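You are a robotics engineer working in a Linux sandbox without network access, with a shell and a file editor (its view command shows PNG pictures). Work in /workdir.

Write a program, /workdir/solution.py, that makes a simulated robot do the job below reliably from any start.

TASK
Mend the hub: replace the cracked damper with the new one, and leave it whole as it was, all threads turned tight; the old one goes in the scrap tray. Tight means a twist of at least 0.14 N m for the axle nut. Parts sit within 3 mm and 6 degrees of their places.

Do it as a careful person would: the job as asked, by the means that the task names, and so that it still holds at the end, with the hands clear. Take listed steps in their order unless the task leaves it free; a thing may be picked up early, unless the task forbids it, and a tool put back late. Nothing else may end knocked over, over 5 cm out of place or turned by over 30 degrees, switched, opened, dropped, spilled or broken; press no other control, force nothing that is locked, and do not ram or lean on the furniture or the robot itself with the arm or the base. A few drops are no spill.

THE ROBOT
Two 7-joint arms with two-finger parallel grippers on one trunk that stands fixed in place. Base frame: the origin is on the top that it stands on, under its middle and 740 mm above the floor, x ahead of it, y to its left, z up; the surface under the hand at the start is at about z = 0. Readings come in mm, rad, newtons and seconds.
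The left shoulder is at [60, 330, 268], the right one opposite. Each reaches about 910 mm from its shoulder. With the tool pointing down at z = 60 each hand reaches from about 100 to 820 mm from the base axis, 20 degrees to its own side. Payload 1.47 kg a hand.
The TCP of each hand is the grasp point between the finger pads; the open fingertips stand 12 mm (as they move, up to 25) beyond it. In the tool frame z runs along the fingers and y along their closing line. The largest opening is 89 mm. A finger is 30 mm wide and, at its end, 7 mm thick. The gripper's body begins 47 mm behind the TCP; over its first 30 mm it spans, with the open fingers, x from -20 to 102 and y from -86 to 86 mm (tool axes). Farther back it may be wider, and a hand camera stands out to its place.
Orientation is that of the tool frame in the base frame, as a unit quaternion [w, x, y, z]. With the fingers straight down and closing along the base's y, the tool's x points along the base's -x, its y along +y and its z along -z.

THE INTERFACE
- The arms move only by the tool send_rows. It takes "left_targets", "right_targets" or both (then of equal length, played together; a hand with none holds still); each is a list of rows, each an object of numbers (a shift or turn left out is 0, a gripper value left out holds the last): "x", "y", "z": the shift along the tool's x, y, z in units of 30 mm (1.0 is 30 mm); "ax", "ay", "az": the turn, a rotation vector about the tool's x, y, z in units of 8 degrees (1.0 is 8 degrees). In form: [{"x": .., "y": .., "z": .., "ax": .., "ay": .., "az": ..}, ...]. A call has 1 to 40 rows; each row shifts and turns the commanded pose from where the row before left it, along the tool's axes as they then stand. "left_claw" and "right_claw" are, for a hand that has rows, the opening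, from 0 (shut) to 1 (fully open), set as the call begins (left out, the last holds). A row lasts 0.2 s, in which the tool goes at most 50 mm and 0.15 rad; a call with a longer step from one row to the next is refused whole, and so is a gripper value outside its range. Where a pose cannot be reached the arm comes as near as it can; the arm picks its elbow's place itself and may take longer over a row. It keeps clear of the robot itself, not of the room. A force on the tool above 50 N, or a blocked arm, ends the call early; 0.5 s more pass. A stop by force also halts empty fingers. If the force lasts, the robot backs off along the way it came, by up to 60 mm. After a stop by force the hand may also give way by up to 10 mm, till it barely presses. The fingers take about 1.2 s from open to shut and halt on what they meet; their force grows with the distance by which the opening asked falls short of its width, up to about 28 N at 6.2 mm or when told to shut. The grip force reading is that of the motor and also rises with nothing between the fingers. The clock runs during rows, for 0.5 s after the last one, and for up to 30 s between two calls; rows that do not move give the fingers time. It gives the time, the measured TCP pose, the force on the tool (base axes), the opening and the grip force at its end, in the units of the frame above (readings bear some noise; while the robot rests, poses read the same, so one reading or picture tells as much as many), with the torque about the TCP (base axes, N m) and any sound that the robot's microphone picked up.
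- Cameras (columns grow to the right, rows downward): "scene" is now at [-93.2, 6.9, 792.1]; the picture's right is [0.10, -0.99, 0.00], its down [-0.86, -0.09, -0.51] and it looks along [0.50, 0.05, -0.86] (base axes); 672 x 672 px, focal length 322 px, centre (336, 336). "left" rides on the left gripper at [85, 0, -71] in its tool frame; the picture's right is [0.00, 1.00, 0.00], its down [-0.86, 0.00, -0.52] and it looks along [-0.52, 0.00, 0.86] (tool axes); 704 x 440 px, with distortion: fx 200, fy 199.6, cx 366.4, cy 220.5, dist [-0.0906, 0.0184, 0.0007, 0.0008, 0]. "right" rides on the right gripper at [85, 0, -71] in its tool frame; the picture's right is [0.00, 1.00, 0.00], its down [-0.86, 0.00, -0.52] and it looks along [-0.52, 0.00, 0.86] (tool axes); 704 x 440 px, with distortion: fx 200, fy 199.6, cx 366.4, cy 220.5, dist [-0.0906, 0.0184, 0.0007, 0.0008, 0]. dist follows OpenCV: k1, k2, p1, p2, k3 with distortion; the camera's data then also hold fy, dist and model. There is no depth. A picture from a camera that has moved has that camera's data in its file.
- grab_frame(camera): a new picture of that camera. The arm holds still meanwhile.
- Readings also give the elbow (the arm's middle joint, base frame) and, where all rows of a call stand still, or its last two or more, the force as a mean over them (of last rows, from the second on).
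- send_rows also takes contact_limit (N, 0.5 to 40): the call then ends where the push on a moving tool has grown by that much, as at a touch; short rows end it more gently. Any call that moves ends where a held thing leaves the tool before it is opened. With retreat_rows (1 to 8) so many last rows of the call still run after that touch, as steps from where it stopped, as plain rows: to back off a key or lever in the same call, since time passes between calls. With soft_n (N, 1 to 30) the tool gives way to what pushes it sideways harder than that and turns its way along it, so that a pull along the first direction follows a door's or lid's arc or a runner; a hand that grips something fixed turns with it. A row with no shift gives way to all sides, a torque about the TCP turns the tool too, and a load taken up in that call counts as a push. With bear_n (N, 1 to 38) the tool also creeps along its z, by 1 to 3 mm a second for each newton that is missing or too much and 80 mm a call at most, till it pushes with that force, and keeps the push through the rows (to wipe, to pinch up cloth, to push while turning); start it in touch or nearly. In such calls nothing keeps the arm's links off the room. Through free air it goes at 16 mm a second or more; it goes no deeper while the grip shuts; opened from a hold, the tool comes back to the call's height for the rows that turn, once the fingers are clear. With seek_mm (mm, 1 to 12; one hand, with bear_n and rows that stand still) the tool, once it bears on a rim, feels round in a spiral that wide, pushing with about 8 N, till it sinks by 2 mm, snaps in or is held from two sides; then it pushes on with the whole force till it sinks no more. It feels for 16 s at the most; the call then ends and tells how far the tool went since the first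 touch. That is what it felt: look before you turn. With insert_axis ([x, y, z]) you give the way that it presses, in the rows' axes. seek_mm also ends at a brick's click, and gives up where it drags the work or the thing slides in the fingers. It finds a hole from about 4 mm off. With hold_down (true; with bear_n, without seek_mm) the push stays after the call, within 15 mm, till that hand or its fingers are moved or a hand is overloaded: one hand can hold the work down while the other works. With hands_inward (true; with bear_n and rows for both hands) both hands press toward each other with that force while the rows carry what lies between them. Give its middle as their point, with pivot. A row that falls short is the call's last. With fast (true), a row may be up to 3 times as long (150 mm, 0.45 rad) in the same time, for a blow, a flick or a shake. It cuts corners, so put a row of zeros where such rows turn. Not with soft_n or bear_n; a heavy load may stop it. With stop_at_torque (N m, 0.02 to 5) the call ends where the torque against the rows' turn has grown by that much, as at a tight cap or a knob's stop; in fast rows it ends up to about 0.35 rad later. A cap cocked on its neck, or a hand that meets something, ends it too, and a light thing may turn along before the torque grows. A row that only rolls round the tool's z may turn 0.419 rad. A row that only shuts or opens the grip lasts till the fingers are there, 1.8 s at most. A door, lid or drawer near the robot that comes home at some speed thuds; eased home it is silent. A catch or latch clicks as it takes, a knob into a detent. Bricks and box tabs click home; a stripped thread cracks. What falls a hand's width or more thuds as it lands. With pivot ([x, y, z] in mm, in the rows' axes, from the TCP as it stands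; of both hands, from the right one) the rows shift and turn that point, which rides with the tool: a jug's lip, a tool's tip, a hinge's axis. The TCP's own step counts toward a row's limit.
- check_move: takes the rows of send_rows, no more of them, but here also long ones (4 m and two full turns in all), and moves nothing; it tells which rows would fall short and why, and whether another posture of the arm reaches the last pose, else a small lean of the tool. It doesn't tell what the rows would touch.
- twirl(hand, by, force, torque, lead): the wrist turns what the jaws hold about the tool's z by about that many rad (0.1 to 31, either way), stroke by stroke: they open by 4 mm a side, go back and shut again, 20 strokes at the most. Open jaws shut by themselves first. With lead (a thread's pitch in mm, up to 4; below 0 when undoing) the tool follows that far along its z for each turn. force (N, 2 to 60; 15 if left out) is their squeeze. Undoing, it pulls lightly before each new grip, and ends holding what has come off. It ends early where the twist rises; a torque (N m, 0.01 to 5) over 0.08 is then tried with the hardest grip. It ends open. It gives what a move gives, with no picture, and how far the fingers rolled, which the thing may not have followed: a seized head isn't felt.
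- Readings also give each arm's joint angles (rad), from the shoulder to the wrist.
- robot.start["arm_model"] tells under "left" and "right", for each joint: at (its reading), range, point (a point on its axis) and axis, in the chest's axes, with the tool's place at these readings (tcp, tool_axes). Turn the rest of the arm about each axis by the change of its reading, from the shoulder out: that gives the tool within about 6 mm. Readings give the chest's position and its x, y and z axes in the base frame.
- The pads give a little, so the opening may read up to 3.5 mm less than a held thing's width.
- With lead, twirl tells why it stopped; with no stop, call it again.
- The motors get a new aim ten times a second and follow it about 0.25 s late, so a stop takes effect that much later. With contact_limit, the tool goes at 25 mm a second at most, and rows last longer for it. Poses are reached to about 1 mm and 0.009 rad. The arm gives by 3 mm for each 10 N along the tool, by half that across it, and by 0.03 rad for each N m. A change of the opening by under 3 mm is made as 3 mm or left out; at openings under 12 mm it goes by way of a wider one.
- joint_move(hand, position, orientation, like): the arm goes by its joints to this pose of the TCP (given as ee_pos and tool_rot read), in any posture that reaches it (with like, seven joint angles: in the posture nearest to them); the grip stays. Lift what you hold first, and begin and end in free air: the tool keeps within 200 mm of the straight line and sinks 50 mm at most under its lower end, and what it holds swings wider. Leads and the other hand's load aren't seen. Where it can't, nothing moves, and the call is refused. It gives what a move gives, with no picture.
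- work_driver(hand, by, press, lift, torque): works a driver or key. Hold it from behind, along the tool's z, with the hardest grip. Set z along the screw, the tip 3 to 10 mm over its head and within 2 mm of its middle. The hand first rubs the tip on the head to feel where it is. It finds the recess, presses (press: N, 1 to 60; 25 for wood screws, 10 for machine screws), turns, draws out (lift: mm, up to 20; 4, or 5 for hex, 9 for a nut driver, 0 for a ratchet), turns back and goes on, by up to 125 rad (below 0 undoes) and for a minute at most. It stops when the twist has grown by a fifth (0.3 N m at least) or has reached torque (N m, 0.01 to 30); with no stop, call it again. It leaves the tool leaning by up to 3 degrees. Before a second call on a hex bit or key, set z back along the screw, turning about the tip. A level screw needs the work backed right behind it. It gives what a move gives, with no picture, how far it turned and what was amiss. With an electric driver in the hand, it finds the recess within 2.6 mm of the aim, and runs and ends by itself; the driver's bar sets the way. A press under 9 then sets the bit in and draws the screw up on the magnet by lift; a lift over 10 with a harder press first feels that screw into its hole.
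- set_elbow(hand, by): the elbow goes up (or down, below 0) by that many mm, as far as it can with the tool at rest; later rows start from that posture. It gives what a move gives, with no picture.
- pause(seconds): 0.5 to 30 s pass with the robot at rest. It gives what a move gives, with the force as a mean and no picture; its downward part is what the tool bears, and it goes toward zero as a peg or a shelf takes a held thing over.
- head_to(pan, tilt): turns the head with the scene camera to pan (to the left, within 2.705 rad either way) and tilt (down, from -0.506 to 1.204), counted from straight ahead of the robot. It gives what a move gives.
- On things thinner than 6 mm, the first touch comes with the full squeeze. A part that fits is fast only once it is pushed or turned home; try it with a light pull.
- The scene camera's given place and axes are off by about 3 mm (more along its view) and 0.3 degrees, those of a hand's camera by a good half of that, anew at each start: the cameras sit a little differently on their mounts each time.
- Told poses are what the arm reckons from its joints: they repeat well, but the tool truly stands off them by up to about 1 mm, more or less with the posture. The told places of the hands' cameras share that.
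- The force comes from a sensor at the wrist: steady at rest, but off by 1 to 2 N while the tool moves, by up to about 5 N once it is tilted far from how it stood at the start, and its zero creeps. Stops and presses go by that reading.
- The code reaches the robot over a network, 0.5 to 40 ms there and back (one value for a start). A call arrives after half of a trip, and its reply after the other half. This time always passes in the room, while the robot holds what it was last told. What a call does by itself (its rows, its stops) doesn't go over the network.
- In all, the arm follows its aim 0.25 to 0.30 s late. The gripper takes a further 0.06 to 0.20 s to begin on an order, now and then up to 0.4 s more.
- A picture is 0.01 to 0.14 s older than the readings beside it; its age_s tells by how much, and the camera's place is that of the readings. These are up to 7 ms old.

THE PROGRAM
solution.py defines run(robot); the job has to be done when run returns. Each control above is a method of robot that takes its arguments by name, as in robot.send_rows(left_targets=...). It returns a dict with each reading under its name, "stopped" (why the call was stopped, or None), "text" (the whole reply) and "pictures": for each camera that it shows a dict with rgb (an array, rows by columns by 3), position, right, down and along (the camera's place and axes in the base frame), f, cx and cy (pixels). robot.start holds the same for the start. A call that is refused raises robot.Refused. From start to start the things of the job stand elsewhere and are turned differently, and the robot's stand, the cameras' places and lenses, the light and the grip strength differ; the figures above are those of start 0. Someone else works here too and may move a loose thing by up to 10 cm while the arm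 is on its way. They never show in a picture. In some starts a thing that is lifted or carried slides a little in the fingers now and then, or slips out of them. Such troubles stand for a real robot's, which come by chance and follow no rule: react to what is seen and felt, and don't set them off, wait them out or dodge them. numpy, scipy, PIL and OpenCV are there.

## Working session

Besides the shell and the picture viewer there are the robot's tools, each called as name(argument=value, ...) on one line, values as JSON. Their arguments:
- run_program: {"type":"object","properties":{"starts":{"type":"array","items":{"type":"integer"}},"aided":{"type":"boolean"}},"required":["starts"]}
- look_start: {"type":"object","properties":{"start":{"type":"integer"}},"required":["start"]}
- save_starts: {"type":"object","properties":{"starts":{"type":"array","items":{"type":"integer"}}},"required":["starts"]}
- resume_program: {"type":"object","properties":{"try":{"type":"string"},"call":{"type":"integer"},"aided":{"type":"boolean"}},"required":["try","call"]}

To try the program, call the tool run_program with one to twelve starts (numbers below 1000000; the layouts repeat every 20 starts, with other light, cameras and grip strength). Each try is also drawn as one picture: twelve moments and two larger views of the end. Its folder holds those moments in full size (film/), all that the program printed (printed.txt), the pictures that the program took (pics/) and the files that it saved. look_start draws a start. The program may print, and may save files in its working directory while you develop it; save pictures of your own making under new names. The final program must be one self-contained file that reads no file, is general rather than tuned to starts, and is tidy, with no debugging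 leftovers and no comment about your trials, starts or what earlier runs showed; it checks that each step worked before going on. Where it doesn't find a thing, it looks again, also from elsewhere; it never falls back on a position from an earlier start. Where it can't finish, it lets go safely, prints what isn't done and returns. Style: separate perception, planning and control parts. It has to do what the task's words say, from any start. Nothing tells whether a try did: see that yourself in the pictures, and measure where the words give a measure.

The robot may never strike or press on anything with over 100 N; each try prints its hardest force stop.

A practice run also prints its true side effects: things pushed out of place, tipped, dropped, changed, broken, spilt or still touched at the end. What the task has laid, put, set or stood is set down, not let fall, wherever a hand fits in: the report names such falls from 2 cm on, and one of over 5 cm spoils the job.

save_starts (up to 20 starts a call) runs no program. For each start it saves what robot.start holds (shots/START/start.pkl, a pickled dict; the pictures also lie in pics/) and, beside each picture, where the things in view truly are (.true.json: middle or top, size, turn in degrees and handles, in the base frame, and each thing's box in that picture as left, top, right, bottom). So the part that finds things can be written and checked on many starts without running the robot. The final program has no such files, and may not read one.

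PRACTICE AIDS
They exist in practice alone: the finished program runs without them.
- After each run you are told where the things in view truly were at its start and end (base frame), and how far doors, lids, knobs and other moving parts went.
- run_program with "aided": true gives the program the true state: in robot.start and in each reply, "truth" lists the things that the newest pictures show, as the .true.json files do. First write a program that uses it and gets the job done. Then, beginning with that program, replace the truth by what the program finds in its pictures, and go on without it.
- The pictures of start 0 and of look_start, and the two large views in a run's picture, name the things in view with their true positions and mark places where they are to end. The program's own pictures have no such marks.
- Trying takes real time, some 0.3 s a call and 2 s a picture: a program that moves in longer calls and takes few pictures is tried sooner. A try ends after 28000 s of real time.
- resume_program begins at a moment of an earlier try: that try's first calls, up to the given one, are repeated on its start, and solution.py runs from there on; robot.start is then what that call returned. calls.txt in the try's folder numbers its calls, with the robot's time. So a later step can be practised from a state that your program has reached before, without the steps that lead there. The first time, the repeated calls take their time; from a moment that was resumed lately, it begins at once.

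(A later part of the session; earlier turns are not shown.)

```bash
cd /workdir; cat src/50_control.py; cat dev/debug.py; cat dev/build.sh
```

```text
# ======================================================================================
# Control
# ======================================================================================

HOVER = 45.0
OUT_OF_REACH = "out of reach"


class Mishap(Exception):
    """A step went wrong in a way that another try may put right."""


class Unreachable(Mishap):
    """An arm has stopped short of a pose that it cannot take."""


class Slip(Mishap):
    """A part has left the fingers."""

    def __init__(self, part, pose):
        super().__init__(f"the {part.name} slipped out of the fingers")
        self.part, self.pose = part, pose


class Stuck(Exception):
    """The job cannot go on."""


class Link:
    """The robot, with its newest readings."""

    def __init__(self, robot):
        self.robot = robot
        self.readings = dict(robot.start)

    def call(self, control, **arguments):
        """Runs a control, and returns why it stopped or None."""
        try:
            self.readings.update(getattr(self.robot, control)(**arguments))
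        except self.robot.Refused as refusal:
            raise Mishap(f"the robot refused a call: {refusal}") from refusal
        return self.readings["stopped"] or (OUT_OF_REACH if OUT_OF_REACH in self.readings["text"] else None)


@dataclass
class Load:
    """A part in the fingers, with its pose in the tool frame."""
    part: Part
    grip: Grip
    pose: np.ndarray


def rows_between(start, goal, pace):
    """The rows of a straight move in steps of at most pace."""
    way, rotation = np.split(step_between(start, goal), 2)
    count = math.ceil(max(np.linalg.norm(way) / pace, np.linalg.norm(rotation) / 8.0) - 1e-3)
    steps = [small_move([0, 0, 0, *rotation * k / count])[:3, :3].T @ way / count for k in range(count)]
    return [dict(zip(("x", "y", "z", "ax", "ay", "az"), np.r_[step / 30.0, rotation / count / 8.0].tolist()))
            for step in steps]


class Hand:
    """One arm with its gripper and camera."""

    def __init__(self, link, side):
        self.link, self.side = link, side
        model = link.readings["arm_model"][side]
        self.shoulder = np.add(model["point"][0], link.readings["chest position"])
        self.neighbour = opposite_shoulder(self.shoulder)
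        self.roll_sense = -np.sign(np.dot(model["axis"][6], model["tool_axes"][2]))
        self.bias, self.mount, self.cast = np.eye(4), np.eye(4), np.zeros(2)
        self.load, self.setbacks = None, []
        self.aim = self.pose

    def reading(self, name):
        return np.array(self.link.readings[f"{self.side}_{name}"], float)

    @property
    def pose(self):
        pose = shift(*self.reading("ee_pos"))
        pose[:3, :3] = Rotation.from_quat(np.roll(self.reading("tool_rot"), -1)).as_matrix()
        return self.bias @ pose

    @property
    def width(self):
        return float(self.reading("gripper_width"))

    @property
    def twist(self):
        """How far the last joint has turned the hand to the left, seen from above."""
        return self.roll_sense * math.degrees(self.reading("joint angles")[6])

    @property
    def rest_pose(self):
        outward = np.sign(self.shoulder[1])
        return hand_down(self.shoulder[0] + 250, self.shoulder[1] + 130 * outward, 330, 0)

    def correct(self, bias, mount, cast):
        self.aim = bias @ inverse(self.bias) @ self.aim
        self.bias, self.mount, self.cast = bias, mount, cast

    def look(self):
        picture = self.link.robot.grab_frame(camera=self.side)["pictures"][self.side]
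        return View(picture, self.bias, self.mount, [(hand_shape(self.width), self.pose)], self.cast)

    def send(self, rows, opening=None, **options):
        if opening is not None:
            options[f"{self.side}_claw"] = min(opening / FULL_OPENING, 1.0)
        stopped = self.link.call("send_rows", **{f"{self.side}_targets": rows}, **options)
        if self.load and (self.width < 0.7 * self.load.grip.width or "left the tool" in (stopped or "")):
            load, self.load, self.aim = self.load, None, self.pose
            self.set_opening(load.grip.opening)
            raise Slip(load.part, self.pose @ load.pose)
        return stopped

    def move(self, *legs, pace=45.0, opening=None, **options):
        """Goes through each leg's poses, with a halt after each leg. With a contact limit a touch may end the move."""
        rows, goal = [], self.aim
        for leg in legs:
            before = len(rows)
            for pose in leg if isinstance(leg, list) else [leg]:
                rows, goal = rows + rows_between(goal, pose, pace), pose
            rows += [{}] * (len(rows) > before)
        rows, stopped = rows[:-1] or [{}], None
        while rows and not stopped:
            rows, stopped = rows[40:], self.send(rows[:40], opening, **options)
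        error = step_between(goal, self.pose)
        arrived = not stopped and np.abs(error).max() < 6
        self.aim = goal @ small_move(0.25 * error) if arrived else self.pose
        if stopped == OUT_OF_REACH or not (arrived or stopped and "contact_limit" in options):
            self.setbacks.append(goal)
            trouble = Unreachable if stopped == OUT_OF_REACH else Mishap
            raise trouble(f"the {self.side} hand did not get to its goal: {stopped or 'it fell short'}")

    def set_opening(self, opening):
        self.send([{}], opening)

    def let_go(self, opening):
        """Opens the fingers and draws them back."""
        self.load = None
        self.set_opening(opening)
        self.move(backed(self.aim, HOVER), pace=15)

    def raise_elbow(self):
        """Brings an elbow that has swung outward back up, clear of the room."""
        if abs(self.reading("elbow")[1]) > abs(self.shoulder[1]) + 120:
            self.link.call("set_elbow", hand=self.side, by=200)
            self.aim = self.pose

    def unwind(self):
        """If shoulder or wrist have twisted far round, takes the plainest posture again.

        It begins high up, where the upper arm stands upright and the shoulder can turn under it.
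        """
        if np.abs(self.reading("joint angles")[[2, 4]]).max() > (2.3 if self.load else 1.5):
            with suppress(Unreachable):
                self.move(raised(self.aim, max(380 - self.aim[2, 3], 0)))
            if self.pose[2, 3] > TURNING_HEIGHT:
                place = self.shoulder + (380, -math.copysign(280, self.shoulder[1]), 130)
                with suppress(Unreachable):
                    self.move(shift(*place - self.aim[:3, 3]) @ self.aim)
                with suppress(Mishap):
                    self.link.call("joint_move", hand=self.side, position=(self.shoulder + (300, 0, 130)).tolist(),
                                   orientation=[0, 1, 0, 0], like=[0, -0.6, 0, 2.1, 0, 1.6, 0])
                self.aim = self.pose

    def seek(self, force, width):
        """Presses the held part on, feeling round for its fit. Returns how far it sank."""
        height = self.pose[2, 3]
        self.send([{}] * 3, bear_n=force, seek_mm=width)
        self.aim = self.pose
        return height - self.pose[2, 3]

    def twirl(self, by, torque):
        stopped = self.link.call("twirl", hand=self.side, by=by, force=30, torque=torque,
                                 lead=math.copysign(THREAD_PITCH, by))
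        self.aim = self.pose
        return stopped or ""


# ---------------- development logging (not part of the final file)
import pickle as _pickle, builtins as _b, time as _time, traceback as _tb
_LOG = open('log.txt', 'w'); _S = {'n': 0, 'link': None, 'truth': [], 'calls': 0}
_TN = {'axle nut': 'axle nut', 'washer': 'axle washer', 'collar': 'axle collar', 'sprocket carrier': 'sprocket carrier',
       'new damper': 'damper', 'cracked damper': 'cracked damper', 'scrap tray': 'scrap tray'}
def _log(*a):
    c = _S['link'].readings['clock'] if _S['link'] else 0
    _b.print(f'[{c:.0f}]', *a, file=_LOG); _LOG.flush()
def print(*a):
    _b.print(*a); _log('PRINT', *a)
def _ps(p): return 'None' if p is None else f'({p[0,3]:.1f},{p[1,3]:.1f},{p[2,3]:.1f} h{heading(p):.1f} t{min(tilt(p),180-tilt(p)):.1f})'
def _truth(part, near):
    ts = [t for t in _S['truth'] if t['name'] == _TN.get(part.name) and 'centre' in t]
    if not ts: return ''
    t = min(ts, key=lambda t: np.linalg.norm(np.array(t['centre']) - near[:3, 3]))
    return f"TRUE {t['centre'][0]:.0f},{t['centre'][1]:.0f},{t['foot_top_z'][0]:.0f}/{t['centre'][2]:.0f} h{t['yaw']:.0f} t{t['tilt']}"
_call0 = Link.call
def _call(self, control, **a):
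    _S['link'] = self; _S['calls'] += 1; r = _call0(self, control, **a); R = self.readings
    side = a.get('hand') or ('left' if 'left_targets' in a else 'right')
    extra = [l for l in R['text'].split('\n') if not l.startswith(('left_', 'right_', 'chest', 'head', 'clock', 'stopped in row', 'stops so far', 'left joints', 'right joints', 'truth'))]
    q = Rotation.from_quat(np.roll(R[side + '_tool_rot'], -1)).as_matrix(); p = shift(*R[side + '_ee_pos']); p[:3, :3] = q
    _log('   .', control[:5], side[0], len(a.get(side + '_targets', [])), {k: v for k, v in a.items() if 'targets' not in k and k != 'hand'} or '', _ps(p), 'F', R[side + '_contact_force'], 'Tz', R[side + '_torque'][2],
         'w', R[side + '_gripper_width'], 'J', *[round(v, 1) for v in R[side + '_joint angles']], 'ez', round(R[side + '_elbow'][2]), ('STOP ' + r[:90]) if r else '', [e.replace('hand out of reach, approached as far as the arm can', '')[:100] for e in extra] or '')
    return r
Link.call = _call
def _look(self):
    r = self.link.robot.grab_frame(camera=self.side); pic = r['pictures'][self.side]; _S['n'] += 1; _S['calls'] += 1; _S['truth'] = r.get('truth', [])
    _pickle.dump(dict(picture=pic, bias=self.bias, mount=self.mount, cast=self.cast, width=self.width, tool=self.pose, truth=_S['truth'], side=self.side,
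                      load=self.load and (self.load.part.name, self.load.pose)), open(f"v{_S['n']:03d}.pkl", 'wb'))
    _log('look', _S['n'], self.side, _ps(self.pose))
    return View(pic, self.bias, self.mount, [(hand_shape(self.width), self.pose)], self.cast)
Hand.look = _look
_find0 = find
def find(view, part, centre, half, screens=(), *a, **k):
    p = _find0(view, part, centre, half, screens, *a, **k)
    if not (_S.get('quiet') and p is None): _log('find', part.name, 'near', _ps(centre), half, '->', _ps(p), '' if p is None else f'm {match(view, part.shape, p, screens):.2f} tint {tint(view, part.shape, p, screens).round(2)}', _truth(part, centre if p is None else p))
    return p
_conf0 = confirm
def confirm(view, part, seat, screens):
    p = _conf0(view, part, seat, screens)
    _log('confirm', part.name, 'near', _ps(seat), '->', _ps(p), f'm {match(view, part.shape, seat if p is None else p, screens):.2f} tint {tint(view, part.shape, seat if p is None else p, screens).round(2)}', _truth(part, seat))
    return p
_held0 = held_pose
def held_pose(view, part, tool, held, screens):
    p = _held0(view, part, tool, held, screens); q = None if p is None else tool @ p
    _log('held', part.name, 'exp', _ps(tool @ held), '->', _ps(q), '' if p is None else f'm {match(view, part.shape, q, screens):.2f}', _truth(part, tool @ held))
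    return p
_hub0 = hub_pose
def hub_pose(view, hub, covered, screens):
    p = _hub0(view, hub, covered, screens)
    _log('hub', covered, _ps(p), '' if p is None else f'm {match(view, CARRIER.shape if covered else HUB, raised(p, 92 * covered), screens):.2f}',
         [(t['centre'][:2], t['yaw']) for t in _S['truth'] if t['name'] == 'wheel hub' and 'centre' in t])
    return p
_cal0 = calibrate
def calibrate(views, carrier, screens):
    m, p = _cal0(views, carrier, screens)
    _log('calib', m[:3, 3].round(2), np.degrees(cv2.Rodrigues(m[:3, :3])[0].ravel()).round(2), _ps(p), [round(match(v, CARRIER.shape, p, screens), 2) for v in views], _truth(CARRIER, p))
    return m, p
_sus0 = suspects
def suspects(view, part, fields, screens):
    _S['quiet'] = True; t = _time.process_time(); r = _sus0(view, part, fields, screens); _S['quiet'] = False
    _pickle.dump(dict(part=part.name, fields=fields, view=_S['n'], bench=_bench(_S['job'].bench)), open(f"sus{_S['n']:03d}.pkl", 'wb'))
    _log('suspects', part.name, len(r), [_ps(p) for p in r[:1]], _truth(part, fields[0][0]), f'{_time.process_time() - t:.0f}s'); return r
_loc0 = locate
def locate(views, part, suspect, screens):
    t = _time.process_time(); p = _loc0(views, part, suspect, screens)
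    _pickle.dump(dict(part=part.name, suspect=suspect, views=list(range(_S['n'] - len(views) + 1, _S['n'] + 1)), bench=_bench(_S['job'].bench), result=p), open(f"loc{_S['n']:03d}.pkl", 'wb'))
    _log('locate', part.name, 'lead', part.middle(suspect).round(), _ps(p), '' if p is None else f'mid {part.middle(p).round(1)} up {p[2, :3].round(2)} tilt {tilt(p):.0f} m {merit(views, part, p, screens):.2f}', _truth(part, suspect), f'{_time.process_time() - t:.0f}s'); return p
def _bench(b):
    return dict(hub=b.hub, places={p.name: q for p, q in b.places.items()}, full=[i for i, p in enumerate(POCKETS) if any(p is q for q in b.full_pockets)])
_plan0 = plan_carry
def plan_carry(hands, grips, start, goals, obstacles):
    p = _plan0(hands, grips, start, goals, obstacles)
    _log('plan', _ps(start), None if p is None else (p.hand.side, _ps(start @ p.grip.tool), p.grip.width, round(p.cost, 2)))
    return p
_steps0 = Repair.steps
_PARTS = {p.name: p for p in (NUT, WASHER, COLLAR, CARRIER, NEW_DAMPER, OLD_DAMPER, TRAY, REST)}
def _save(job, k):
    b = job.bench
    if b is None: return
    ix = lambda q: [i for i, p in enumerate(POCKETS) if p is q][0]
    _pickle.dump(dict(step=k, board=b.board, hub=b.hub, places={p.name: q for p, q in b.places.items()}, missing={p.name: q for p, q in b.missing.items()},
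                      fallen=[p.name for p in b.disturbed], full=[ix(q) for q in b.full_pockets], pocket=None if job.pocket is None else ix(job.pocket),
                      hands=[(h.bias, h.mount, h.aim, h.cast) for h in job.hands], model=job.hands[0].link.readings['arm_model']), open(f"state{_S['calls']:04d}.pkl", 'wb'))
    _log('saved state at call', _S['calls'], 'step', k)
def _load(job, d):
    b = job.bench = Bench(d['board'], [h.shoulder for h in job.hands]); b.hub = d['hub']
    b.places = {_PARTS[n]: q for n, q in d['places'].items()}; b.missing = {_PARTS[n]: q for n, q in d['missing'].items()}
    b.disturbed = {_PARTS[n] for n in d['fallen']}; b.full_pockets = [POCKETS[i] for i in d['full']]; job.pocket = None if d['pocket'] is None else POCKETS[d['pocket']]
    for h, x in zip(job.hands, d['hands']): h.bias, h.mount, h.aim, h.cast = x
def _steps(self):
    _S['job'] = self; steps = _steps0(self); first = 0
    if _S.get('state'): _load(self, _S['state']); first = _S['state']['step']
    return [(n, (lambda n=n, f=f, k=k: (_S.update(step=k), _log('=====', n), _save(self, k), f()))) for k, (n, f) in enumerate(steps)][first:]
Repair.steps = _steps
_search0 = Worker.search
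def _search(self, part):
    if part in self.bench.disturbed and not any(h.load for h in self.hands): _save(self, _S['step'])
    return _search0(self, part)
Worker.search = _search
_run0 = run
def run(robot):
    t = _time.time()
    if 'RESUME' in globals():
        _S['state'] = _pickle.load(open('/workdir/runs/%s/state%04d.pkl' % RESUME, 'rb')); _S['calls'] = RESUME[1]; robot.start['arm_model'] = _S['state']['model']
    try: _run0(robot)
    except BaseException:
        _log(_tb.format_exc()); raise
    finally: _log('real seconds', round(_time.time() - t))
cd /workdir && cat src/*.py "$@" > solution.py && python3 -c "import ast;ast.parse(open('solution.py').read())" && wc -l solution.py
```

```bash
cd /workdir; cat src/30_vision.py
```

```text
# ======================================================================================
# Perception
# ======================================================================================

GOOD_MATCH, FAIR_MATCH = 0.42, 0.3


def edge_tensor(image):
    """For each pixel the edge energy, and its two parts by doubled direction."""
    across, down = (cv2.Scharr(image, -1, dx, 1 - dx) / 32 for dx in (1, 0))
    xx, yy, xy = (across * across).sum(2), (down * down).sum(2), (across * down).sum(2)
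    return np.dstack([xx + yy, xx - yy, 2 * xy])


class View:
    """A picture with its camera, and the edge strength in it by direction."""

    def __init__(self, picture, bias=np.eye(4), mount=np.eye(4), screens=(), cast=(0.0, 0.0)):
        self.rgb = np.asarray(picture["rgb"])[:, :, :3].astype(np.float32)
        left, _, right = np.linalg.svd(np.column_stack([picture[k] for k in ("right", "down", "along")]))
        self.told = shift(*picture["position"])
        self.told[:3, :3] = left @ right
        self.pose = bias @ self.told @ mount
        self.focal = np.array([picture["f"], picture.get("fy", picture["f"])], float)
        self.middle = np.array([picture["cx"], picture["cy"]], float) - 0.5
        self.distortion = np.array(picture.get("dist", np.zeros(5)), float)
        self.screens, self.cast = list(screens), cast
        self.tone = cv2.GaussianBlur(np.sqrt(self.rgb + 4.0), (0, 0), 0.7)
        self.tensor = edge_tensor(self.tone)
        self.grain = float(np.median(self.tensor[..., 0]))
        self.open = np.pad(np.ones(np.subtract(self.rgb.shape[:2], 6), np.float32), 3)

    @property
    def eye(self):
        return self.pose[:3, 3]

    def project(self, points, pose=None):
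        pose = self.pose if pose is None else pose
        seen = (np.asarray(points, float) - pose[:3, 3]) @ pose[:3, :3]
        depth = np.maximum(seen[..., 2], 1e-3)
        x, y = np.clip(seen[..., 0] / depth, -4, 4), np.clip(seen[..., 1] / depth, -4, 4)
        k1, k2, p1, p2, k3 = self.distortion
        r2 = x * x + y * y
        gain = 1 + r2 * (k1 + r2 * (k2 + r2 * k3))
        bent = np.stack([x * gain + 2 * p1 * x * y + p2 * (r2 + 2 * x * x),
                         y * gain + p1 * (r2 + 2 * y * y) + 2 * p2 * x * y], axis=-1)
        return bent * self.focal + self.middle

    def inside(self, pixels, border=3):
        height, width = self.rgb.shape[:2]
        return ((pixels > border) & (pixels < (width - 1 - border, height - 1 - border))).all(axis=-1)

    def outline(self, shape, pose, screens=()):
        """The visible edge points of a shape (own frame), their pixels and their normals in the picture."""
        points, tangents = shape.edges(pose, self.eye, [*self.screens, *screens])
        pixels = self.project(apply(pose, points))
        along = self.project(apply(pose, points + 0.2 * tangents)) - pixels
        length = np.linalg.norm(along, axis=1)
        keep = self.inside(pixels) & (length > 0.3 * np.median(length) if len(length) else True)
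        normals = along[keep, ::-1] * (1, -1) / length[keep, None]
        return points[keep], pixels[keep], normals

    def without(self, things):
        """A copy in which the edges of known things are blanked out."""
        view, drawn = copy(self), np.zeros_like(self.open)
        for shape, pose in things:
            others = [thing for thing in things if thing[1] is not pose]
            _, pixels, normals = self.outline(shape, pose, others)
            for a, b in zip(*(np.round(pixels + step * normals[:, ::-1] * (1, -1)).astype(int).tolist() for step in (-1.5, 1.5))):
                cv2.line(drawn, a, b, 1.0, 2)
        view.open = self.open * (1 - drawn)
        view.tensor = self.tensor * view.open[..., None]
        return view


def sample(image, pixels):
    """Bilinear samples of an image at a rows x columns x 2 array of pixels."""
    pixels = pixels.astype(np.float32)
    return cv2.remap(image, pixels[..., 0], pixels[..., 1], cv2.INTER_LINEAR)


def agreement(view, pixels, normals):
    """From -1 to 1: how clearly an edge with the given normal runs through each pixel."""
    total, even, odd = np.moveaxis(sample(view.tensor, pixels), -1, 0)
    nx, ny = normals[..., 0], normals[..., 1]
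    return (even * (nx * nx - ny * ny) + odd * 2 * nx * ny) / (total + 4 * view.grain + 0.01)


def match(view, shape, pose, screens=()):
    """How well a shape at a pose explains the picture's edges; less where little of it is in view."""
    _, pixels, normals = view.outline(shape, pose, screens)
    if len(pixels) < 15:
        return 0.0
    share = len(pixels) / len(shape.edges(pose, view.eye)[0])
    return float(agreement(view, pixels[None], normals).mean()) * min(1.0, math.sqrt(share / 0.4))


def nearest_edges(view, pixels, normals, reach):
    """For each pixel the distance along its normal to the likeliest edge, and a weight for it."""
    steps = np.linspace(-reach - 1, reach + 1, 41)
    line = pixels[:, None] + normals[:, None] * steps[None, :, None]
    total, even, odd = np.moveaxis(sample(view.tensor, line), -1, 0)
    nx, ny = normals[:, :1], normals[:, 1:]
    strength = np.sqrt(np.maximum(total + even * (nx * nx - ny * ny) + odd * 2 * nx * ny, 0) / 2)
    peak = np.zeros_like(strength)
    peak[:, 1:-1] = (strength[:, 1:-1] >= strength[:, :-2]) & (strength[:, 1:-1] > strength[:, 2:])
    merit = peak * np.maximum(agreement(view, line, normals[:, None]), 0) * np.sqrt(strength)
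    best = (merit * np.exp(-(steps / reach) ** 2)).argmax(axis=1)
    crest = np.maximum(strength - 0.6 * strength[np.arange(len(best)), best, None], 0)
    crest *= np.abs(steps - steps[best, None]) < 1.3
    distance = (crest * steps).sum(1) / (crest.sum(1) + 1e-9)
    found = pixels + normals * distance[:, None]
    weight = np.maximum(agreement(view, found[None], normals)[0], 0) * (merit.max(axis=1) > 0)
    return distance, weight


def refine(scene, spread, reaches=(4.0, 3.0, 2.0, 1.5, 1.5), start=0.0):
    """Fit numbers, each expected within its spread of 0, so that the scene's edges meet the pictures'.

    scene(numbers) lists (view, camera pose, shape, shape pose, screens). Returns the numbers.
    """
    spread = np.asarray(spread, float)
    numbers = np.zeros(len(spread)) + start
    for reach in reaches:
        ties = []
        for view, camera, shape, pose, screens in scene(numbers):
            view.pose = camera
            points, pixels, normals = view.outline(shape, pose, screens)
            distance, weight = nearest_edges(view, pixels, normals, reach) if len(points) else (np.zeros(0),) * 2
            ties.append((points, normals, (pixels * normals).sum(1) + distance, weight))

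        def misses(trial):
            return np.concatenate([(view.project(apply(pose, points), camera) * normals).sum(1) - goal
                                   for (view, camera, _, pose, _), (points, normals, goal, _)
                                   in zip(scene(trial), ties)])

        trust = np.concatenate([tie[3] for tie in ties])
        miss = misses(numbers)
        slopes = np.column_stack([(misses(numbers + 0.01 * unit) - miss) / 0.01 for unit in np.eye(len(spread))])
        step = np.zeros(len(spread))
        for _ in range(4):
            weight = trust / (1 + ((miss + slopes @ step) / (0.35 * reach)) ** 2)
            step = -np.linalg.solve(slopes.T @ (slopes * weight[:, None]) + np.diag(spread ** -2.0),
                                    slopes.T @ (miss * weight) + numbers / spread ** 2)
        numbers = numbers + step
    return numbers


def fit(views, shape, pose, screens=(), spread=(4, 4, 0.3, 0.01, 0.01, 6), **options):
    """The pose near the given one that suits the views best. spread: how far it may shift and turn, in base axes."""
    cameras = [view.pose for view in views]

    def moved(step):
        return shift(*pose[:3, 3]) @ small_move(step) @ shift(*-pose[:3, 3]) @ pose

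    return moved(refine(lambda step: [(view, camera, shape, moved(step), screens)
                                      for view, camera in zip(views, cameras)], spread, **options))


class Overhead:
    """A picture redrawn as seen from straight above, on a level square round a point."""

    def __init__(self, view, middle, half, size, detail):
        self.eye, self.middle = view.eye, middle
        self.cell = max(0.9 * np.linalg.norm(view.eye - middle) / view.focal[0], size / detail)
        self.rim = math.ceil(1.7 * size / self.cell)
        self.span = self.rim + math.ceil(half / self.cell)
        steps = np.arange(-self.span, self.span + 1) * self.cell
        pixels = view.project(middle + block(steps, steps, [0]).reshape(len(steps), -1, 3).swapaxes(0, 1))
        tensor = edge_tensor(sample(view.tone, pixels))
        slopes = tensor[..., 1:] / (tensor[..., :1] + 6 * view.grain + 0.02) * sample(view.open, pixels)[..., None]
        self.planes = cv2.split(cv2.GaussianBlur(slopes.astype(np.float32), (0, 0), 0.8))

    def cells(self, points):
        """Where points show, counted from the middle."""
        sight = points - self.eye
        return (self.eye[:2] + sight[..., :2] * (self.middle[2] - self.eye[2]) / sight[..., 2:] - self.middle[:2]) / self.cell

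    def scores(self, shape, pose):
        """How well the shape's outline suits the picture when it is slid to each cell."""
        points, tangents = shape.edges(pose, self.eye)
        places = self.cells(apply(pose, points))
        along = self.cells(apply(pose, points + 0.2 * tangents)) - places
        doubled, length = 2 * np.arctan2(along[:, 0], -along[:, 1]), np.linalg.norm(along, axis=1)
        column, row = np.clip(np.round(places).astype(int).T + self.rim, 0, 2 * self.rim)
        kernels = np.zeros((2, 2 * self.rim + 1, 2 * self.rim + 1), np.float32)
        for kernel, weights in zip(kernels, (np.cos(doubled), np.sin(doubled))):
            np.add.at(kernel, (row, column), weights * length / length.sum())
        return sum(cv2.filter2D(plane, -1, kernel) for plane, kernel in zip(self.planes, kernels))


def sightings(views, shape, poses, half, rise, detail):
    """Scores and poses where the views show a shape in one of the poses, shifted by up to half across and rise up."""
    seen = apply(poses[0], shape.edges(poses[0], views[0].eye)[0])
    middle = np.r_[np.mean([apply(pose, shape.corners.mean(axis=0)) for pose in poses], axis=0)[:2], np.median(seen[:, 2])]
    size = np.linalg.norm(seen - middle, axis=1).max()
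    plans = [Overhead(view, middle, half + rise, size, detail) for view in views]
    cell = min(plan.cell for plan in plans)
    across, up = (np.arange(-round(far / step), round(far / step) + 1) * step for far, step in ((half, cell), (rise, 2 * cell)))
    shifts = block(across, across, up).reshape(len(across), -1, 3)
    lookups = [plan.cells(middle + shifts) + plan.span for plan in plans]
    scores = np.array([np.mean([sample(plan.scores(shape, pose), lookup) for plan, lookup in zip(plans, lookups)], axis=0)
                       for pose in poses])
    best = scores.max(axis=0)
    return [(best[row, column], shift(*shifts[row, column]) @ poses[scores[:, row, column].argmax()])
            for row, column in np.argwhere((best >= maximum_filter(best, (7, 7 * len(up)))) & (best > 0.12))]


def likeliest(found, count):
    return [pose for _, pose in sorted(found, key=lambda entry: -entry[0])[:count]]


def guesses(view, shape, poses, half, detail=35):
    """Sightings within half of the given poses. Wide fields are cut into tiles, as the slant of view changes."""
    tiles = math.ceil(half / (45 if detail > 20 else 60))
    offsets = (2 * np.arange(tiles) + 1 - tiles) * half / tiles
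    return [entry for offset in block(offsets, offsets, [0]) if view.inside(view.project(poses[0][:3, 3] + offset), -20)
            for entry in sightings([view], shape, [shift(*offset) @ pose for pose in poses], half / tiles, 0, detail)]


def possible(view, part, found, things, count):
    """The likeliest of some sightings, well apart, that have the part's colour and are neither in known things nor behind them."""
    poses = []
    for pose in likeliest(found, 400):
        if (len(poses) < count and all(np.linalg.norm(part.middle(pose) - part.middle(other)) > 8 for other in poses)
                and len(view.outline(part.shape, pose, things)[0]) > 0.35 * len(part.shape.edges(pose, view.eye)[0]) > 0
                and not clashes(part, pose, things) and has_colour(view, part, pose, things)):
            poses.append(pose)
    return poses


def colours_on(view, shape, pose, screens):
    points = shape.drawn_in(view.outline(shape, pose, screens)[0])
    return sample(view.rgb, view.project(apply(pose, points))[None])[0]


def tint(view, shape, pose, screens=()):
    """The logarithms of red over green and of green over blue on a thing, less the camera's cast."""
    colours = np.log(colours_on(view, shape, pose, screens) + 3.0)
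    return np.median(colours[:, :2] - colours[:, 1:], axis=0) - view.cast


def has_colour(view, part, pose, screens=()):
    """Whether the thing at a pose has the part's colour. Brass may be bleached by glare."""
    red, yellow = tint(view, part.shape, pose, screens)
    glare = (colours_on(view, part.shape, pose, screens).max(axis=1) > 225).mean() > 0.25
    return {"red": red > 0.45, "brass": yellow - red > (-0.02 if glare else 0.16), "tan": 0.14 < red + yellow < 0.65,
            "black": red + yellow < 0.14, "steel": red + yellow < 0.4}[part.colour]


def contrast(view, part, pose):
    """From 0 to 0.4: how much a part at this pose would stand out in colour from most of what is round it."""
    pixels = view.project(apply(pose, part.shape.corners))
    oval = ring(1, 0, 16)[:, :2] @ np.linalg.cholesky(np.cov(pixels.T) + np.eye(2) / 10).T
    colours = np.log(sample(view.rgb, pixels.mean(axis=0) + np.multiply.outer((0.3, 0.7, 2.1), oval)) + 6.0)
    steps = colours[2] - np.median(colours[:2], axis=(0, 1))
    return min(np.percentile(np.linalg.norm(1.4 * steps - 1.2 * steps.mean(axis=1, keepdims=True), axis=1), 25), 0.4)


def merit(views, part, pose, screens):
    """How well views bear out a part at a pose; 0 if what lies there has another colour."""
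    scores = [match(view, part.shape, pose, screens) for view in views]
    best = views[np.argmax(scores)]
    return float(np.mean(scores)) if max(scores) > 0 and has_colour(best, part, pose, screens) else 0.0


def best_of(views, part, poses, screens, least):
    """Of some poses the one that the views bear out best, or None if they bear out none."""
    score, pose = max([(merit(views, part, pose, screens), pose) for pose in poses], key=lambda entry: entry[0], default=(0, None))
    return pose if score > least else None


def clashes(part, pose, things):
    """Whether a part at this pose would stick in the bench or in the things on it."""
    points = apply(pose, part.shape.drawn_in(part.shape.points[::4]))
    inside = [shape.holds(apply(inverse(place), points), 2.0) for shape, place in things]
    return np.any([points[:, 2] < -2, *inside], axis=0).mean() > 0.2


def looks(part, pose, step):
    """A pose turned about the vertical in steps, through all the different looks that this gives the part."""
    period = part.period if abs(pose[2, 2]) > 0.99 else 360
    middle = shift(*part.middle(pose))
    return [middle @ turn("z", angle) @ inverse(middle) @ pose for angle in np.arange(0, period, step)] if period else [pose]


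def sought(part):
    """The shape to slide over a picture: of the carrier only its round boss."""
    return BOSS if part is CARRIER else part.shape


def settle(views, part, seed, screens, **options):
    """A part's pose, fitted from a sighting."""
    if part is CARRIER:
        boss = fit(views, BOSS, seed, screens, **options)
        seed = max((boss @ turn("z", angle) for angle in np.arange(-45, 45, 1.5)),
                   key=lambda pose: sum(match(view, CARRIER.shape, pose, screens) for view in views))
    return fit(views, part.shape, seed, screens, **options)


def find(view, part, centre, half, screens=(), count=4):
    """The pose of a part that lies like centre and within half of it, or None if the view shows none."""
    found = guesses(view, sought(part), looks(part, centre, 90 if part is CARRIER else min(18, 230 / part.radius)), half)
    seeds = [centre, *possible(view, part, found, screens, count)]
    return best_of([view], part, [settle([view], part, seed, screens) for seed in seeds], screens, GOOD_MATCH)


def suspects(view, part, fields, things):
    """Where a view may show a fallen part, the likeliest first. A field is a level pose, its half width and attitudes."""
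    view = view.without(things)
    found = [(score + contrast(view, part, pose), pose) for centre, half, attitudes in fields for attitude in attitudes
             for score, pose in guesses(view, sought(part), looks(part, centre @ part.resting(attitude), coarse_step(part)), half, 16)
             if score > 0.22]
    poses = [settle([view], part, seed, things, spread=(4, 4, 2, 4, 4, 6), reaches=(5, 4, 3, 2, 1.5))
             for seed in possible(view, part, found, things, 24)]
    rated = [(merit([view], part, pose, things) + contrast(view, part, pose), pose) for pose in poses]
    return likeliest([entry for entry in rated if entry[0] > 0.58], len(rated))


def coarse_step(part):
    return 90 if part is CARRIER else min(24, 550 / part.radius)


def locate(views, part, suspect, things):
    """The pose of a part that lies or leans in any way near a suspect, from close views; None if they show none."""
    blanked, middle = [view.without(things) for view in views], part.middle(suspect)

    def rating(pose):
        edges = min(merit(views, part, pose, things), merit(blanked, part, pose, things) + 0.1)
        return edges + min(0.08, 0.4 * np.mean([contrast(view, part, pose) for view in views]))

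    def best(attitudes, give, favour):
        found = []
        for attitude in attitudes:
            poses = looks(part, shift(*middle - part.middle(attitude)) @ attitude, coarse_step(part))
            found += sorted(sightings(blanked, sought(part), poses, 25, 20, 16), key=lambda entry: -entry[0])[:1]
        poses = [settle(blanked, part, seed, things, spread=(3, 3, 3, give, give, 6), reaches=(7, 6, 5, 4, 3, 2, 1.5))
                 for seed in likeliest([entry for entry in found if not clashes(part, entry[1], things)], 6)]
        return [(rating(pose) + favour, pose) for pose in poses if not clashes(part, pose, things)]

    rated = best(part.attitudes, 0.01, 0.03) + best(part.leanings(), 10, 0.0)
    found = likeliest([entry for entry in rated if entry[0] > 0.52], 1)
    if found and part.attitudes[-1] is UPSIDE_DOWN:
        found.append(fit(views, part.shape, found[0] @ shift(z=part.height) @ UPSIDE_DOWN, things, (1, 1, 1, 0.01, 0.01, 1)))
    return best_of(views, part, found, things, 0.0)


def confirm(view, part, seat, screens):
    """The pose of a part that its seat holds in place, or None if the view does not show it there."""
    turns = range(-30, 30, 10) if part is NUT else [0]
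    spread = (0.1, 0.1, 0.1, 0.01, 0.01, 6 if part is NUT else 0.3)
    poses = [fit([view], part.shape, seat @ turn("z", angle), screens, spread) for angle in turns]
    return best_of([view], part, poses, screens, FAIR_MATCH)


def calibrate(views, carrier, screens):
    """From views of the sprocket all round: the camera's error on its mount, and the sprocket's pose."""
    def scene(numbers):
        return [(view, shift(*numbers[10 + 3 * i:13 + 3 * i]) @ view.told @ small_move(numbers[:6]),
                 CARRIER.shape, carrier @ upright(*numbers[6:10]), screens) for i, view in enumerate(views)]

    def offset(view):
        seen = find(view, CARRIER, carrier, 30)
        return np.zeros(3) if seen is None else (carrier - seen + view.pose - view.told)[:3, 3]

    numbers = refine(scene, [2, 2, 2, 0.2, 0.2, 0.2, 5, 5, 0.3, 2] + [0.1] * 3 * len(views), (3, 3, 2, 1.5, 1.5),
                     start=np.concatenate([np.zeros(10), *map(offset, views)]))
    return small_move(numbers[:6]), carrier @ upright(*numbers[6:10])


def held_pose(view, part, tool, held, screens):
    """A part's pose in the tool frame, or None. It may have slid or swung in the fingers, but that needs clear evidence.

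    A soft part swings readily.
    """
    shape, expected = part.squeezed or part.shape, tool @ held
    cases = [(abs(angle) / 300, spun(expected, angle), (1, 1, 0.1, 0.1, 0.1, 1.5)) for angle in (0, -4, 4)]
    cases += [(0.06, raised(expected, -slide), (1, 1, 3, 0.2, 0.2, 1.5)) for slide in (-4, 3, 6, 9, 12)]
    cases += [(0.03 if part.squeezed else 0.2, tool @ shift(*held[:3, 3]) @ turn("y", swing) @ shift(*-held[:3, 3]) @ held,
               (1.5, 1.5, 3, 4, 4, 1.5)) for swing in (-24, -12, 0, 12, 24)]
    fits = [(doubt, fit([view], shape, seed, screens, spread)) for doubt, seed, spread in cases]
    pose = likeliest([(match(view, shape, pose, screens) - doubt, pose) for doubt, pose in fits], 1)[0]
    return inverse(tool) @ pose if match(view, shape, pose, screens) > FAIR_MATCH else None


def hub_pose(view, hub, covered, screens):
    """The hub's pose near the given one, or None. When it is covered, its sprocket stands in for it."""
    shape, height = (CARRIER.shape, CARRIER.seat) if covered else (HUB, 0.0)
    pose = fit([view], shape, raised(hub, height), screens, (3, 3, 0.1, 0.01, 0.01, 2))
    if match(view, shape, pose, screens) < GOOD_MATCH:
        seeds = likeliest(guesses(view, shape, [spun(raised(hub, height), angle) for angle in (0, -3, 3)], 25), 1)
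        pose = fit([view], shape, (*seeds, pose)[0], screens, (3, 3, 0.1, 0.01, 0.01, 2))
    if match(view, shape, pose, screens) < GOOD_MATCH:
        return None
    return upright(*pose[:2, 3], 0.0, heading(hub if covered else pose))


def cracked_pocket(view, hub):
    """The pocket (hub frame) whose damper is tan and not black, or None if none stands out."""
    warmth = [tint(view, NEW_DAMPER.shape, hub @ pocket, [(HUB, hub)]).sum() for pocket in POCKETS]
    order = np.argsort(warmth)
    return POCKETS[order[-1]] if warmth[order[-1]] - warmth[order[-2]] > 0.2 else None
```

```bash
cd /workdir; grep PRINT runs/037_start61/log.txt | cut -c1-200 | head -80; diff /tmp/src_031/40_planning.py src/40_planning.py
```

```text
[330] PRINT Mishap: the sprocket carrier slipped out of the fingers.
[474] PRINT Mishap: there is no room to take the cracked damper.
[580] PRINT Mishap: there is no room to take the cracked damper.
[809] PRINT Mishap: there is no room to take the cracked damper.
[1205] PRINT Mishap: the right hand did not get to its goal: stopped in row 10 (right hand): the force on the tool passed its limit at 50 N (the readings are from after the stop); the commanded pose i
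[1432] PRINT Mishap: the fingers met something on the way down to the cracked damper.
[1760] PRINT Mishap: the right hand did not get to its goal: stopped in row 11 (right hand): the force on the tool passed its limit at 50 N (the readings are from after the stop); the commanded pose i
[2054] PRINT Mishap: the right hand did not get to its goal: stopped in row 10 (right hand): the force on the tool passed its limit at 50 N (the readings are from after the stop); the commanded pose i
[2244] PRINT Mishap: there is no room to take the cracked damper.
[2616] PRINT Mishap: the right hand did not get to its goal: it fell short.
[2620] PRINT Mishap: the right hand did not get to its goal: it fell short.
[2620] PRINT Stopped: too many mishaps. Not done: put the cracked damper in the tray; fit the new damper; refit the sprocket carrier; refit the collar; refit the washer; refit and tighten the axle nut
7a8
> UPPER_ARM, FOREARM = 298.0, 351.0
8a10
> ELBOW_ROOM = 240.0                # an elbow that stands farther out from the shoulder may swing into the wall
44c46,47
<         self.disturbed = set()
---
>         self.disturbed, self.fallen = set(), set()
>         self.dead_ends = []       # (part, pose) where a part seemed to lie, but could not be got at
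141a145,151
> def elbow_reach(ahead, above):
>     """How far behind the shoulder the elbow stands when the wrist is so far ahead of it and above it."""
>     stretch = math.hypot(ahead, above)
>     spread = np.clip((UPPER_ARM ** 2 + stretch ** 2 - FOREARM ** 2) / (2 * UPPER_ARM * stretch), -1, 1)
>     return -UPPER_ARM * math.cos(math.atan2(above, ahead) + math.acos(spread))
> 
> 
149,151c159,162
<     stretch = math.hypot(max(reach - WRIST_OFFSET, 0), wrist[2, 3] - hand.shoulder[2])
<     twist = abs(wrap(heading(tool) - bearing(hand.shoulder, wrist)))
<     margins = [(MOST_STRETCH - stretch) / 4, (min(stretch, reach) - LEAST_STRETCH) / 5, (MOST_TWIST - twist) / 2, 2 * (MOST_LEAN - lean)]
---
>     ahead, above = max(reach - WRIST_OFFSET, 1.0), wrist[2, 3] - hand.shoulder[2]
>     stretch, twist = math.hypot(ahead, above), abs(wrap(heading(tool) - bearing(hand.shoulder, wrist)))
>     margins = [(MOST_STRETCH - stretch) / 4, (min(stretch, reach) - LEAST_STRETCH) / 5, ELBOW_ROOM - elbow_reach(ahead, above),
>                (MOST_TWIST - twist) / 2, 2 * (MOST_LEAN - lean)]
225c236,237
<     top = shift(*part.middle(pose)[:2], apply(pose, part.shape.corners)[:, 2].max())
---
>     heights = apply(pose, part.shape.corners)[:, 2]
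>     walls = [obstacle for obstacle in obstacles if obstacle.top > heights.min() + 3]
227,230c239,244
<         for lean, flip in ((20, 90), (20, 270), (35, 90), (35, 270), (50, 90), (50, 270)):
<             stroke = [top @ turn("z", direction) @ shift(x) @ turn("y", lean) @ hand_down(-7, 0, finger_reach(0), flip) for x in (0, 45)]
<             strokes += [(sum(awkwardness(hand, tool, [0], obstacles) for tool in stroke), hand, stroke) for hand in hands]
<     cost, hand, stroke = min(strokes, key=lambda entry: entry[0])
---
>         way = [upright(*part.middle(pose)[:2], heights.max(), direction) @ shift(x) for x in (0, 15, 30, 45)]
>         if all(wall.distances(np.array(way)[1:, :3, 3]).min() > 0.8 * part.radius for wall in walls):
>             for lean, flip in product((20, 35, 50), (90, 270)):
>                 stroke = [place @ turn("y", lean) @ hand_down(-7, 0, finger_reach(0), flip) for place in (way[0], way[-1])]
>                 strokes += [(sum(awkwardness(hand, tool, [0], obstacles) for tool in stroke), hand, stroke) for hand in hands]
>     cost, hand, stroke = min(strokes, key=lambda entry: entry[0], default=(math.inf, None, None))
```

```bash
cd /workdir; grep -n -v "^\[[0-9]*\]    \. " runs/037_start61/log.txt | cut -c1-220 | sed -n '1,400p' | awk '/find the cracked/{f=1} f' | head -90
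```

```text
192:[438] ===== find the cracked damper
193:[438] saved state at call 124 step 5
196:[446] look 41 left (234.7,-118.6,223.6 h-90.0 t0.3)
197:[446] hub False (234.1,-205.6,0.0 h0.2 t0.0) m 0.77 []
198:[446] ===== put the cracked damper in the tray
199:[446] saved state at call 127 step 6
202:[453] look 42 right (232.9,-69.9,224.5 h60.2 t0.3)
203:[453] find new damper near (254.0,-35.5,12.0 h0.0 t0.0) 220 -> (152.2,-55.5,12.0 h-7.7 t0.0) m 0.65 tint [-0.05 -0.08] 
206:[474] look 43 left (285.4,110.8,223.1 h-59.9 t0.3)
207:[474] find scrap tray near (304.0,74.4,12.0 h0.0 t0.0) 220 -> (322.3,124.9,11.9 h-0.1 t0.0) m 0.82 tint [0.78 0.02] 
208:[474] plan (205.9,-234.0,88.0 h-134.8 t0.0) None
209:[474] plan (205.9,-234.0,88.0 h-134.8 t0.0) None
210:[474] PRINT Mishap: there is no room to take the cracked damper.
212:[493] look 44 left (234.9,-120.8,224.2 h-90.0 t0.4)
213:[493] hub False (233.8,-205.6,0.0 h0.1 t0.0) m 0.77 []
214:[493] ===== put the cracked damper in the tray
215:[493] saved state at call 135 step 6
216:[493] saved state at call 135 step 6
219:[499] look 45 right (230.9,-218.0,224.5 h30.1 t0.2)
220:[499] suspects cracked damper 5 ['(317.2,-155.8,57.2 h-134.7 t86.8)']  49s
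222:[532] look 46 right (304.4,-155.2,144.8 h30.1 t0.2)
224:[536] look 47 right (304.2,-156.6,144.5 h-89.8 t0.2)
226:[544] look 48 right (304.6,-156.2,144.2 h150.1 t0.2)
227:[544] locate cracked damper lead [ 305. -156.   57.] None   20s
229:[569] look 49 right (204.4,-233.8,304.1 h30.0 t0.4)
231:[572] look 50 right (204.8,-234.0,303.4 h150.1 t0.4)
234:[580] look 51 right (204.8,-233.9,303.6 h-90.0 t0.3)
235:[580] locate cracked damper lead [ 205. -234.  102.] (205.4,-235.1,87.6 h-135.6 t0.0) mid [ 205.4 -235.1   99.6] up [-0.  0.  1.] tilt 0 m 0.62  19s
236:[580] plan (205.4,-235.1,87.6 h-135.6 t0.0) None
237:[580] plan (205.4,-235.1,87.6 h-135.6 t0.0) None
238:[580] PRINT Mishap: there is no room to take the cracked damper.
241:[606] look 52 left (234.0,-120.0,222.7 h-89.9 t0.3)
242:[606] hub False (233.9,-205.8,0.0 h0.2 t0.0) m 0.76 []
243:[606] ===== put the cracked damper in the tray
244:[606] saved state at call 154 step 6
245:[606] saved state at call 154 step 6
248:[613] look 53 right (231.3,-220.5,224.5 h30.1 t0.5)
249:[613] suspects cracked damper 6 ['(316.1,-159.5,57.4 h-133.8 t87.1)']  47s
251:[645] look 54 right (304.1,-159.9,143.9 h30.1 t0.2)
253:[650] look 55 right (304.2,-160.1,143.7 h-90.0 t0.2)
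255:[657] look 56 right (303.8,-160.2,144.0 h150.1 t0.0)
256:[657] locate cracked damper lead [ 304. -160.   57.] None   20s
258:[682] look 57 right (304.2,-168.1,127.9 h29.8 t0.4)
260:[687] look 58 right (304.5,-168.3,128.2 h-89.8 t0.1)
262:[694] look 59 right (304.4,-167.7,167.5 h150.1 t0.1)
263:[694] locate cracked damper lead [ 305. -168.   52.] None   20s
265:[722] look 60 right (301.2,-267.6,119.3 h-30.0 t0.1)
267:[726] look 61 right (301.8,-267.2,159.0 h90.0 t0.3)
269:[732] look 62 right (301.5,-266.8,159.1 h-120.1 t0.3)
270:[732] locate cracked damper lead [ 301. -267.   36.] None   20s
273:[760] look 63 left (234.9,-315.5,222.5 h0.0 t0.4)
274:[760] suspects cracked damper 9 ['(206.9,-233.5,90.0 h-137.3 t4.7)']  45s
277:[796] look 64 right (229.7,-247.6,174.2 h60.1 t0.6)
279:[802] look 65 right (229.9,-248.0,174.2 h-89.8 t0.2)
281:[809] look 66 right (229.9,-248.0,214.4 h150.0 t0.4)
282:[809] locate cracked damper lead [ 230. -248.  101.] (205.0,-235.1,88.6 h-134.6 t0.0) mid [ 205.  -235.1  100.6] up [ 0. -0.  1.] tilt 0 m 0.57  21s
283:[809] plan (205.0,-235.1,88.6 h-134.6 t0.0) None
284:[809] plan (205.0,-235.1,88.6 h-134.6 t0.0) None
285:[809] PRINT Mishap: there is no room to take the cracked damper.
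289:[840] look 67 left (234.9,-122.2,223.3 h-89.9 t0.6)
290:[840] hub False (233.7,-205.9,0.0 h0.1 t0.0) m 0.77 []
291:[840] ===== put the cracked damper in the tray
292:[840] saved state at call 189 step 6
293:[840] saved state at call 189 step 6
296:[846] look 68 right (230.6,-219.6,225.8 h30.3 t0.3)
297:[846] suspects cracked damper 5 ['(316.3,-156.5,57.3 h-135.1 t87.0)']  46s
299:[877] look 69 right (304.0,-156.4,144.1 h30.3 t0.2)
301:[882] look 70 right (304.1,-156.4,144.2 h-89.8 t0.2)
303:[890] look 71 right (303.8,-156.2,144.2 h149.9 t0.3)
304:[890] locate cracked damper lead [ 304. -156.   57.] None   20s
306:[913] look 72 right (296.4,-134.6,121.5 h60.0 t0.3)
308:[918] look 73 right (296.5,-134.7,161.0 h-60.0 t0.1)
310:[924] look 74 right (296.4,-134.8,160.5 h-179.7 t0.2)
311:[924] locate cracked damper lead [ 296. -135.   38.] None   20s
314:[954] look 75 left (235.3,-315.7,225.3 h0.1 t0.1)
315:[954] suspects cracked damper 7 ['(207.1,-233.5,89.9 h-137.6 t5.7)']  49s
318:[991] look 76 right (305.6,-270.2,144.6 h0.0 t0.0)
320:[995] look 77 right (306.6,-269.5,144.4 h120.2 t0.1)
322:[1002] look 78 right (306.1,-270.2,144.5 h-119.7 t0.4)
323:[1002] locate cracked damper lead [ 307. -270.   56.] None   20s
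325:[1029] look 79 right (176.2,-148.2,217.4 h60.4 t0.3)
327:[1032] look 80 right (176.6,-148.6,217.3 h-60.1 t0.3)
329:[1040] look 81 right (176.8,-148.6,217.4 h180.0 t0.4)
330:[1040] locate cracked damper lead [ 177. -148.  133.] None   21s
333:[1067] look 82 right (243.3,-252.2,208.1 h30.3 t0.2)
335:[1072] look 83 right (243.5,-252.9,209.2 h-89.8 t0.2)
337:[1079] look 84 right (243.5,-253.0,208.8 h150.2 t0.3)
338:[1079] locate cracked damper lead [ 243. -253.  131.] None   20s
341:[1104] look 85 right (219.0,-69.1,224.8 h59.6 t0.3)
342:[1104] suspects cracked damper 3 ['(113.0,2.7,41.0 h111.3 t59.9)']  48s
```

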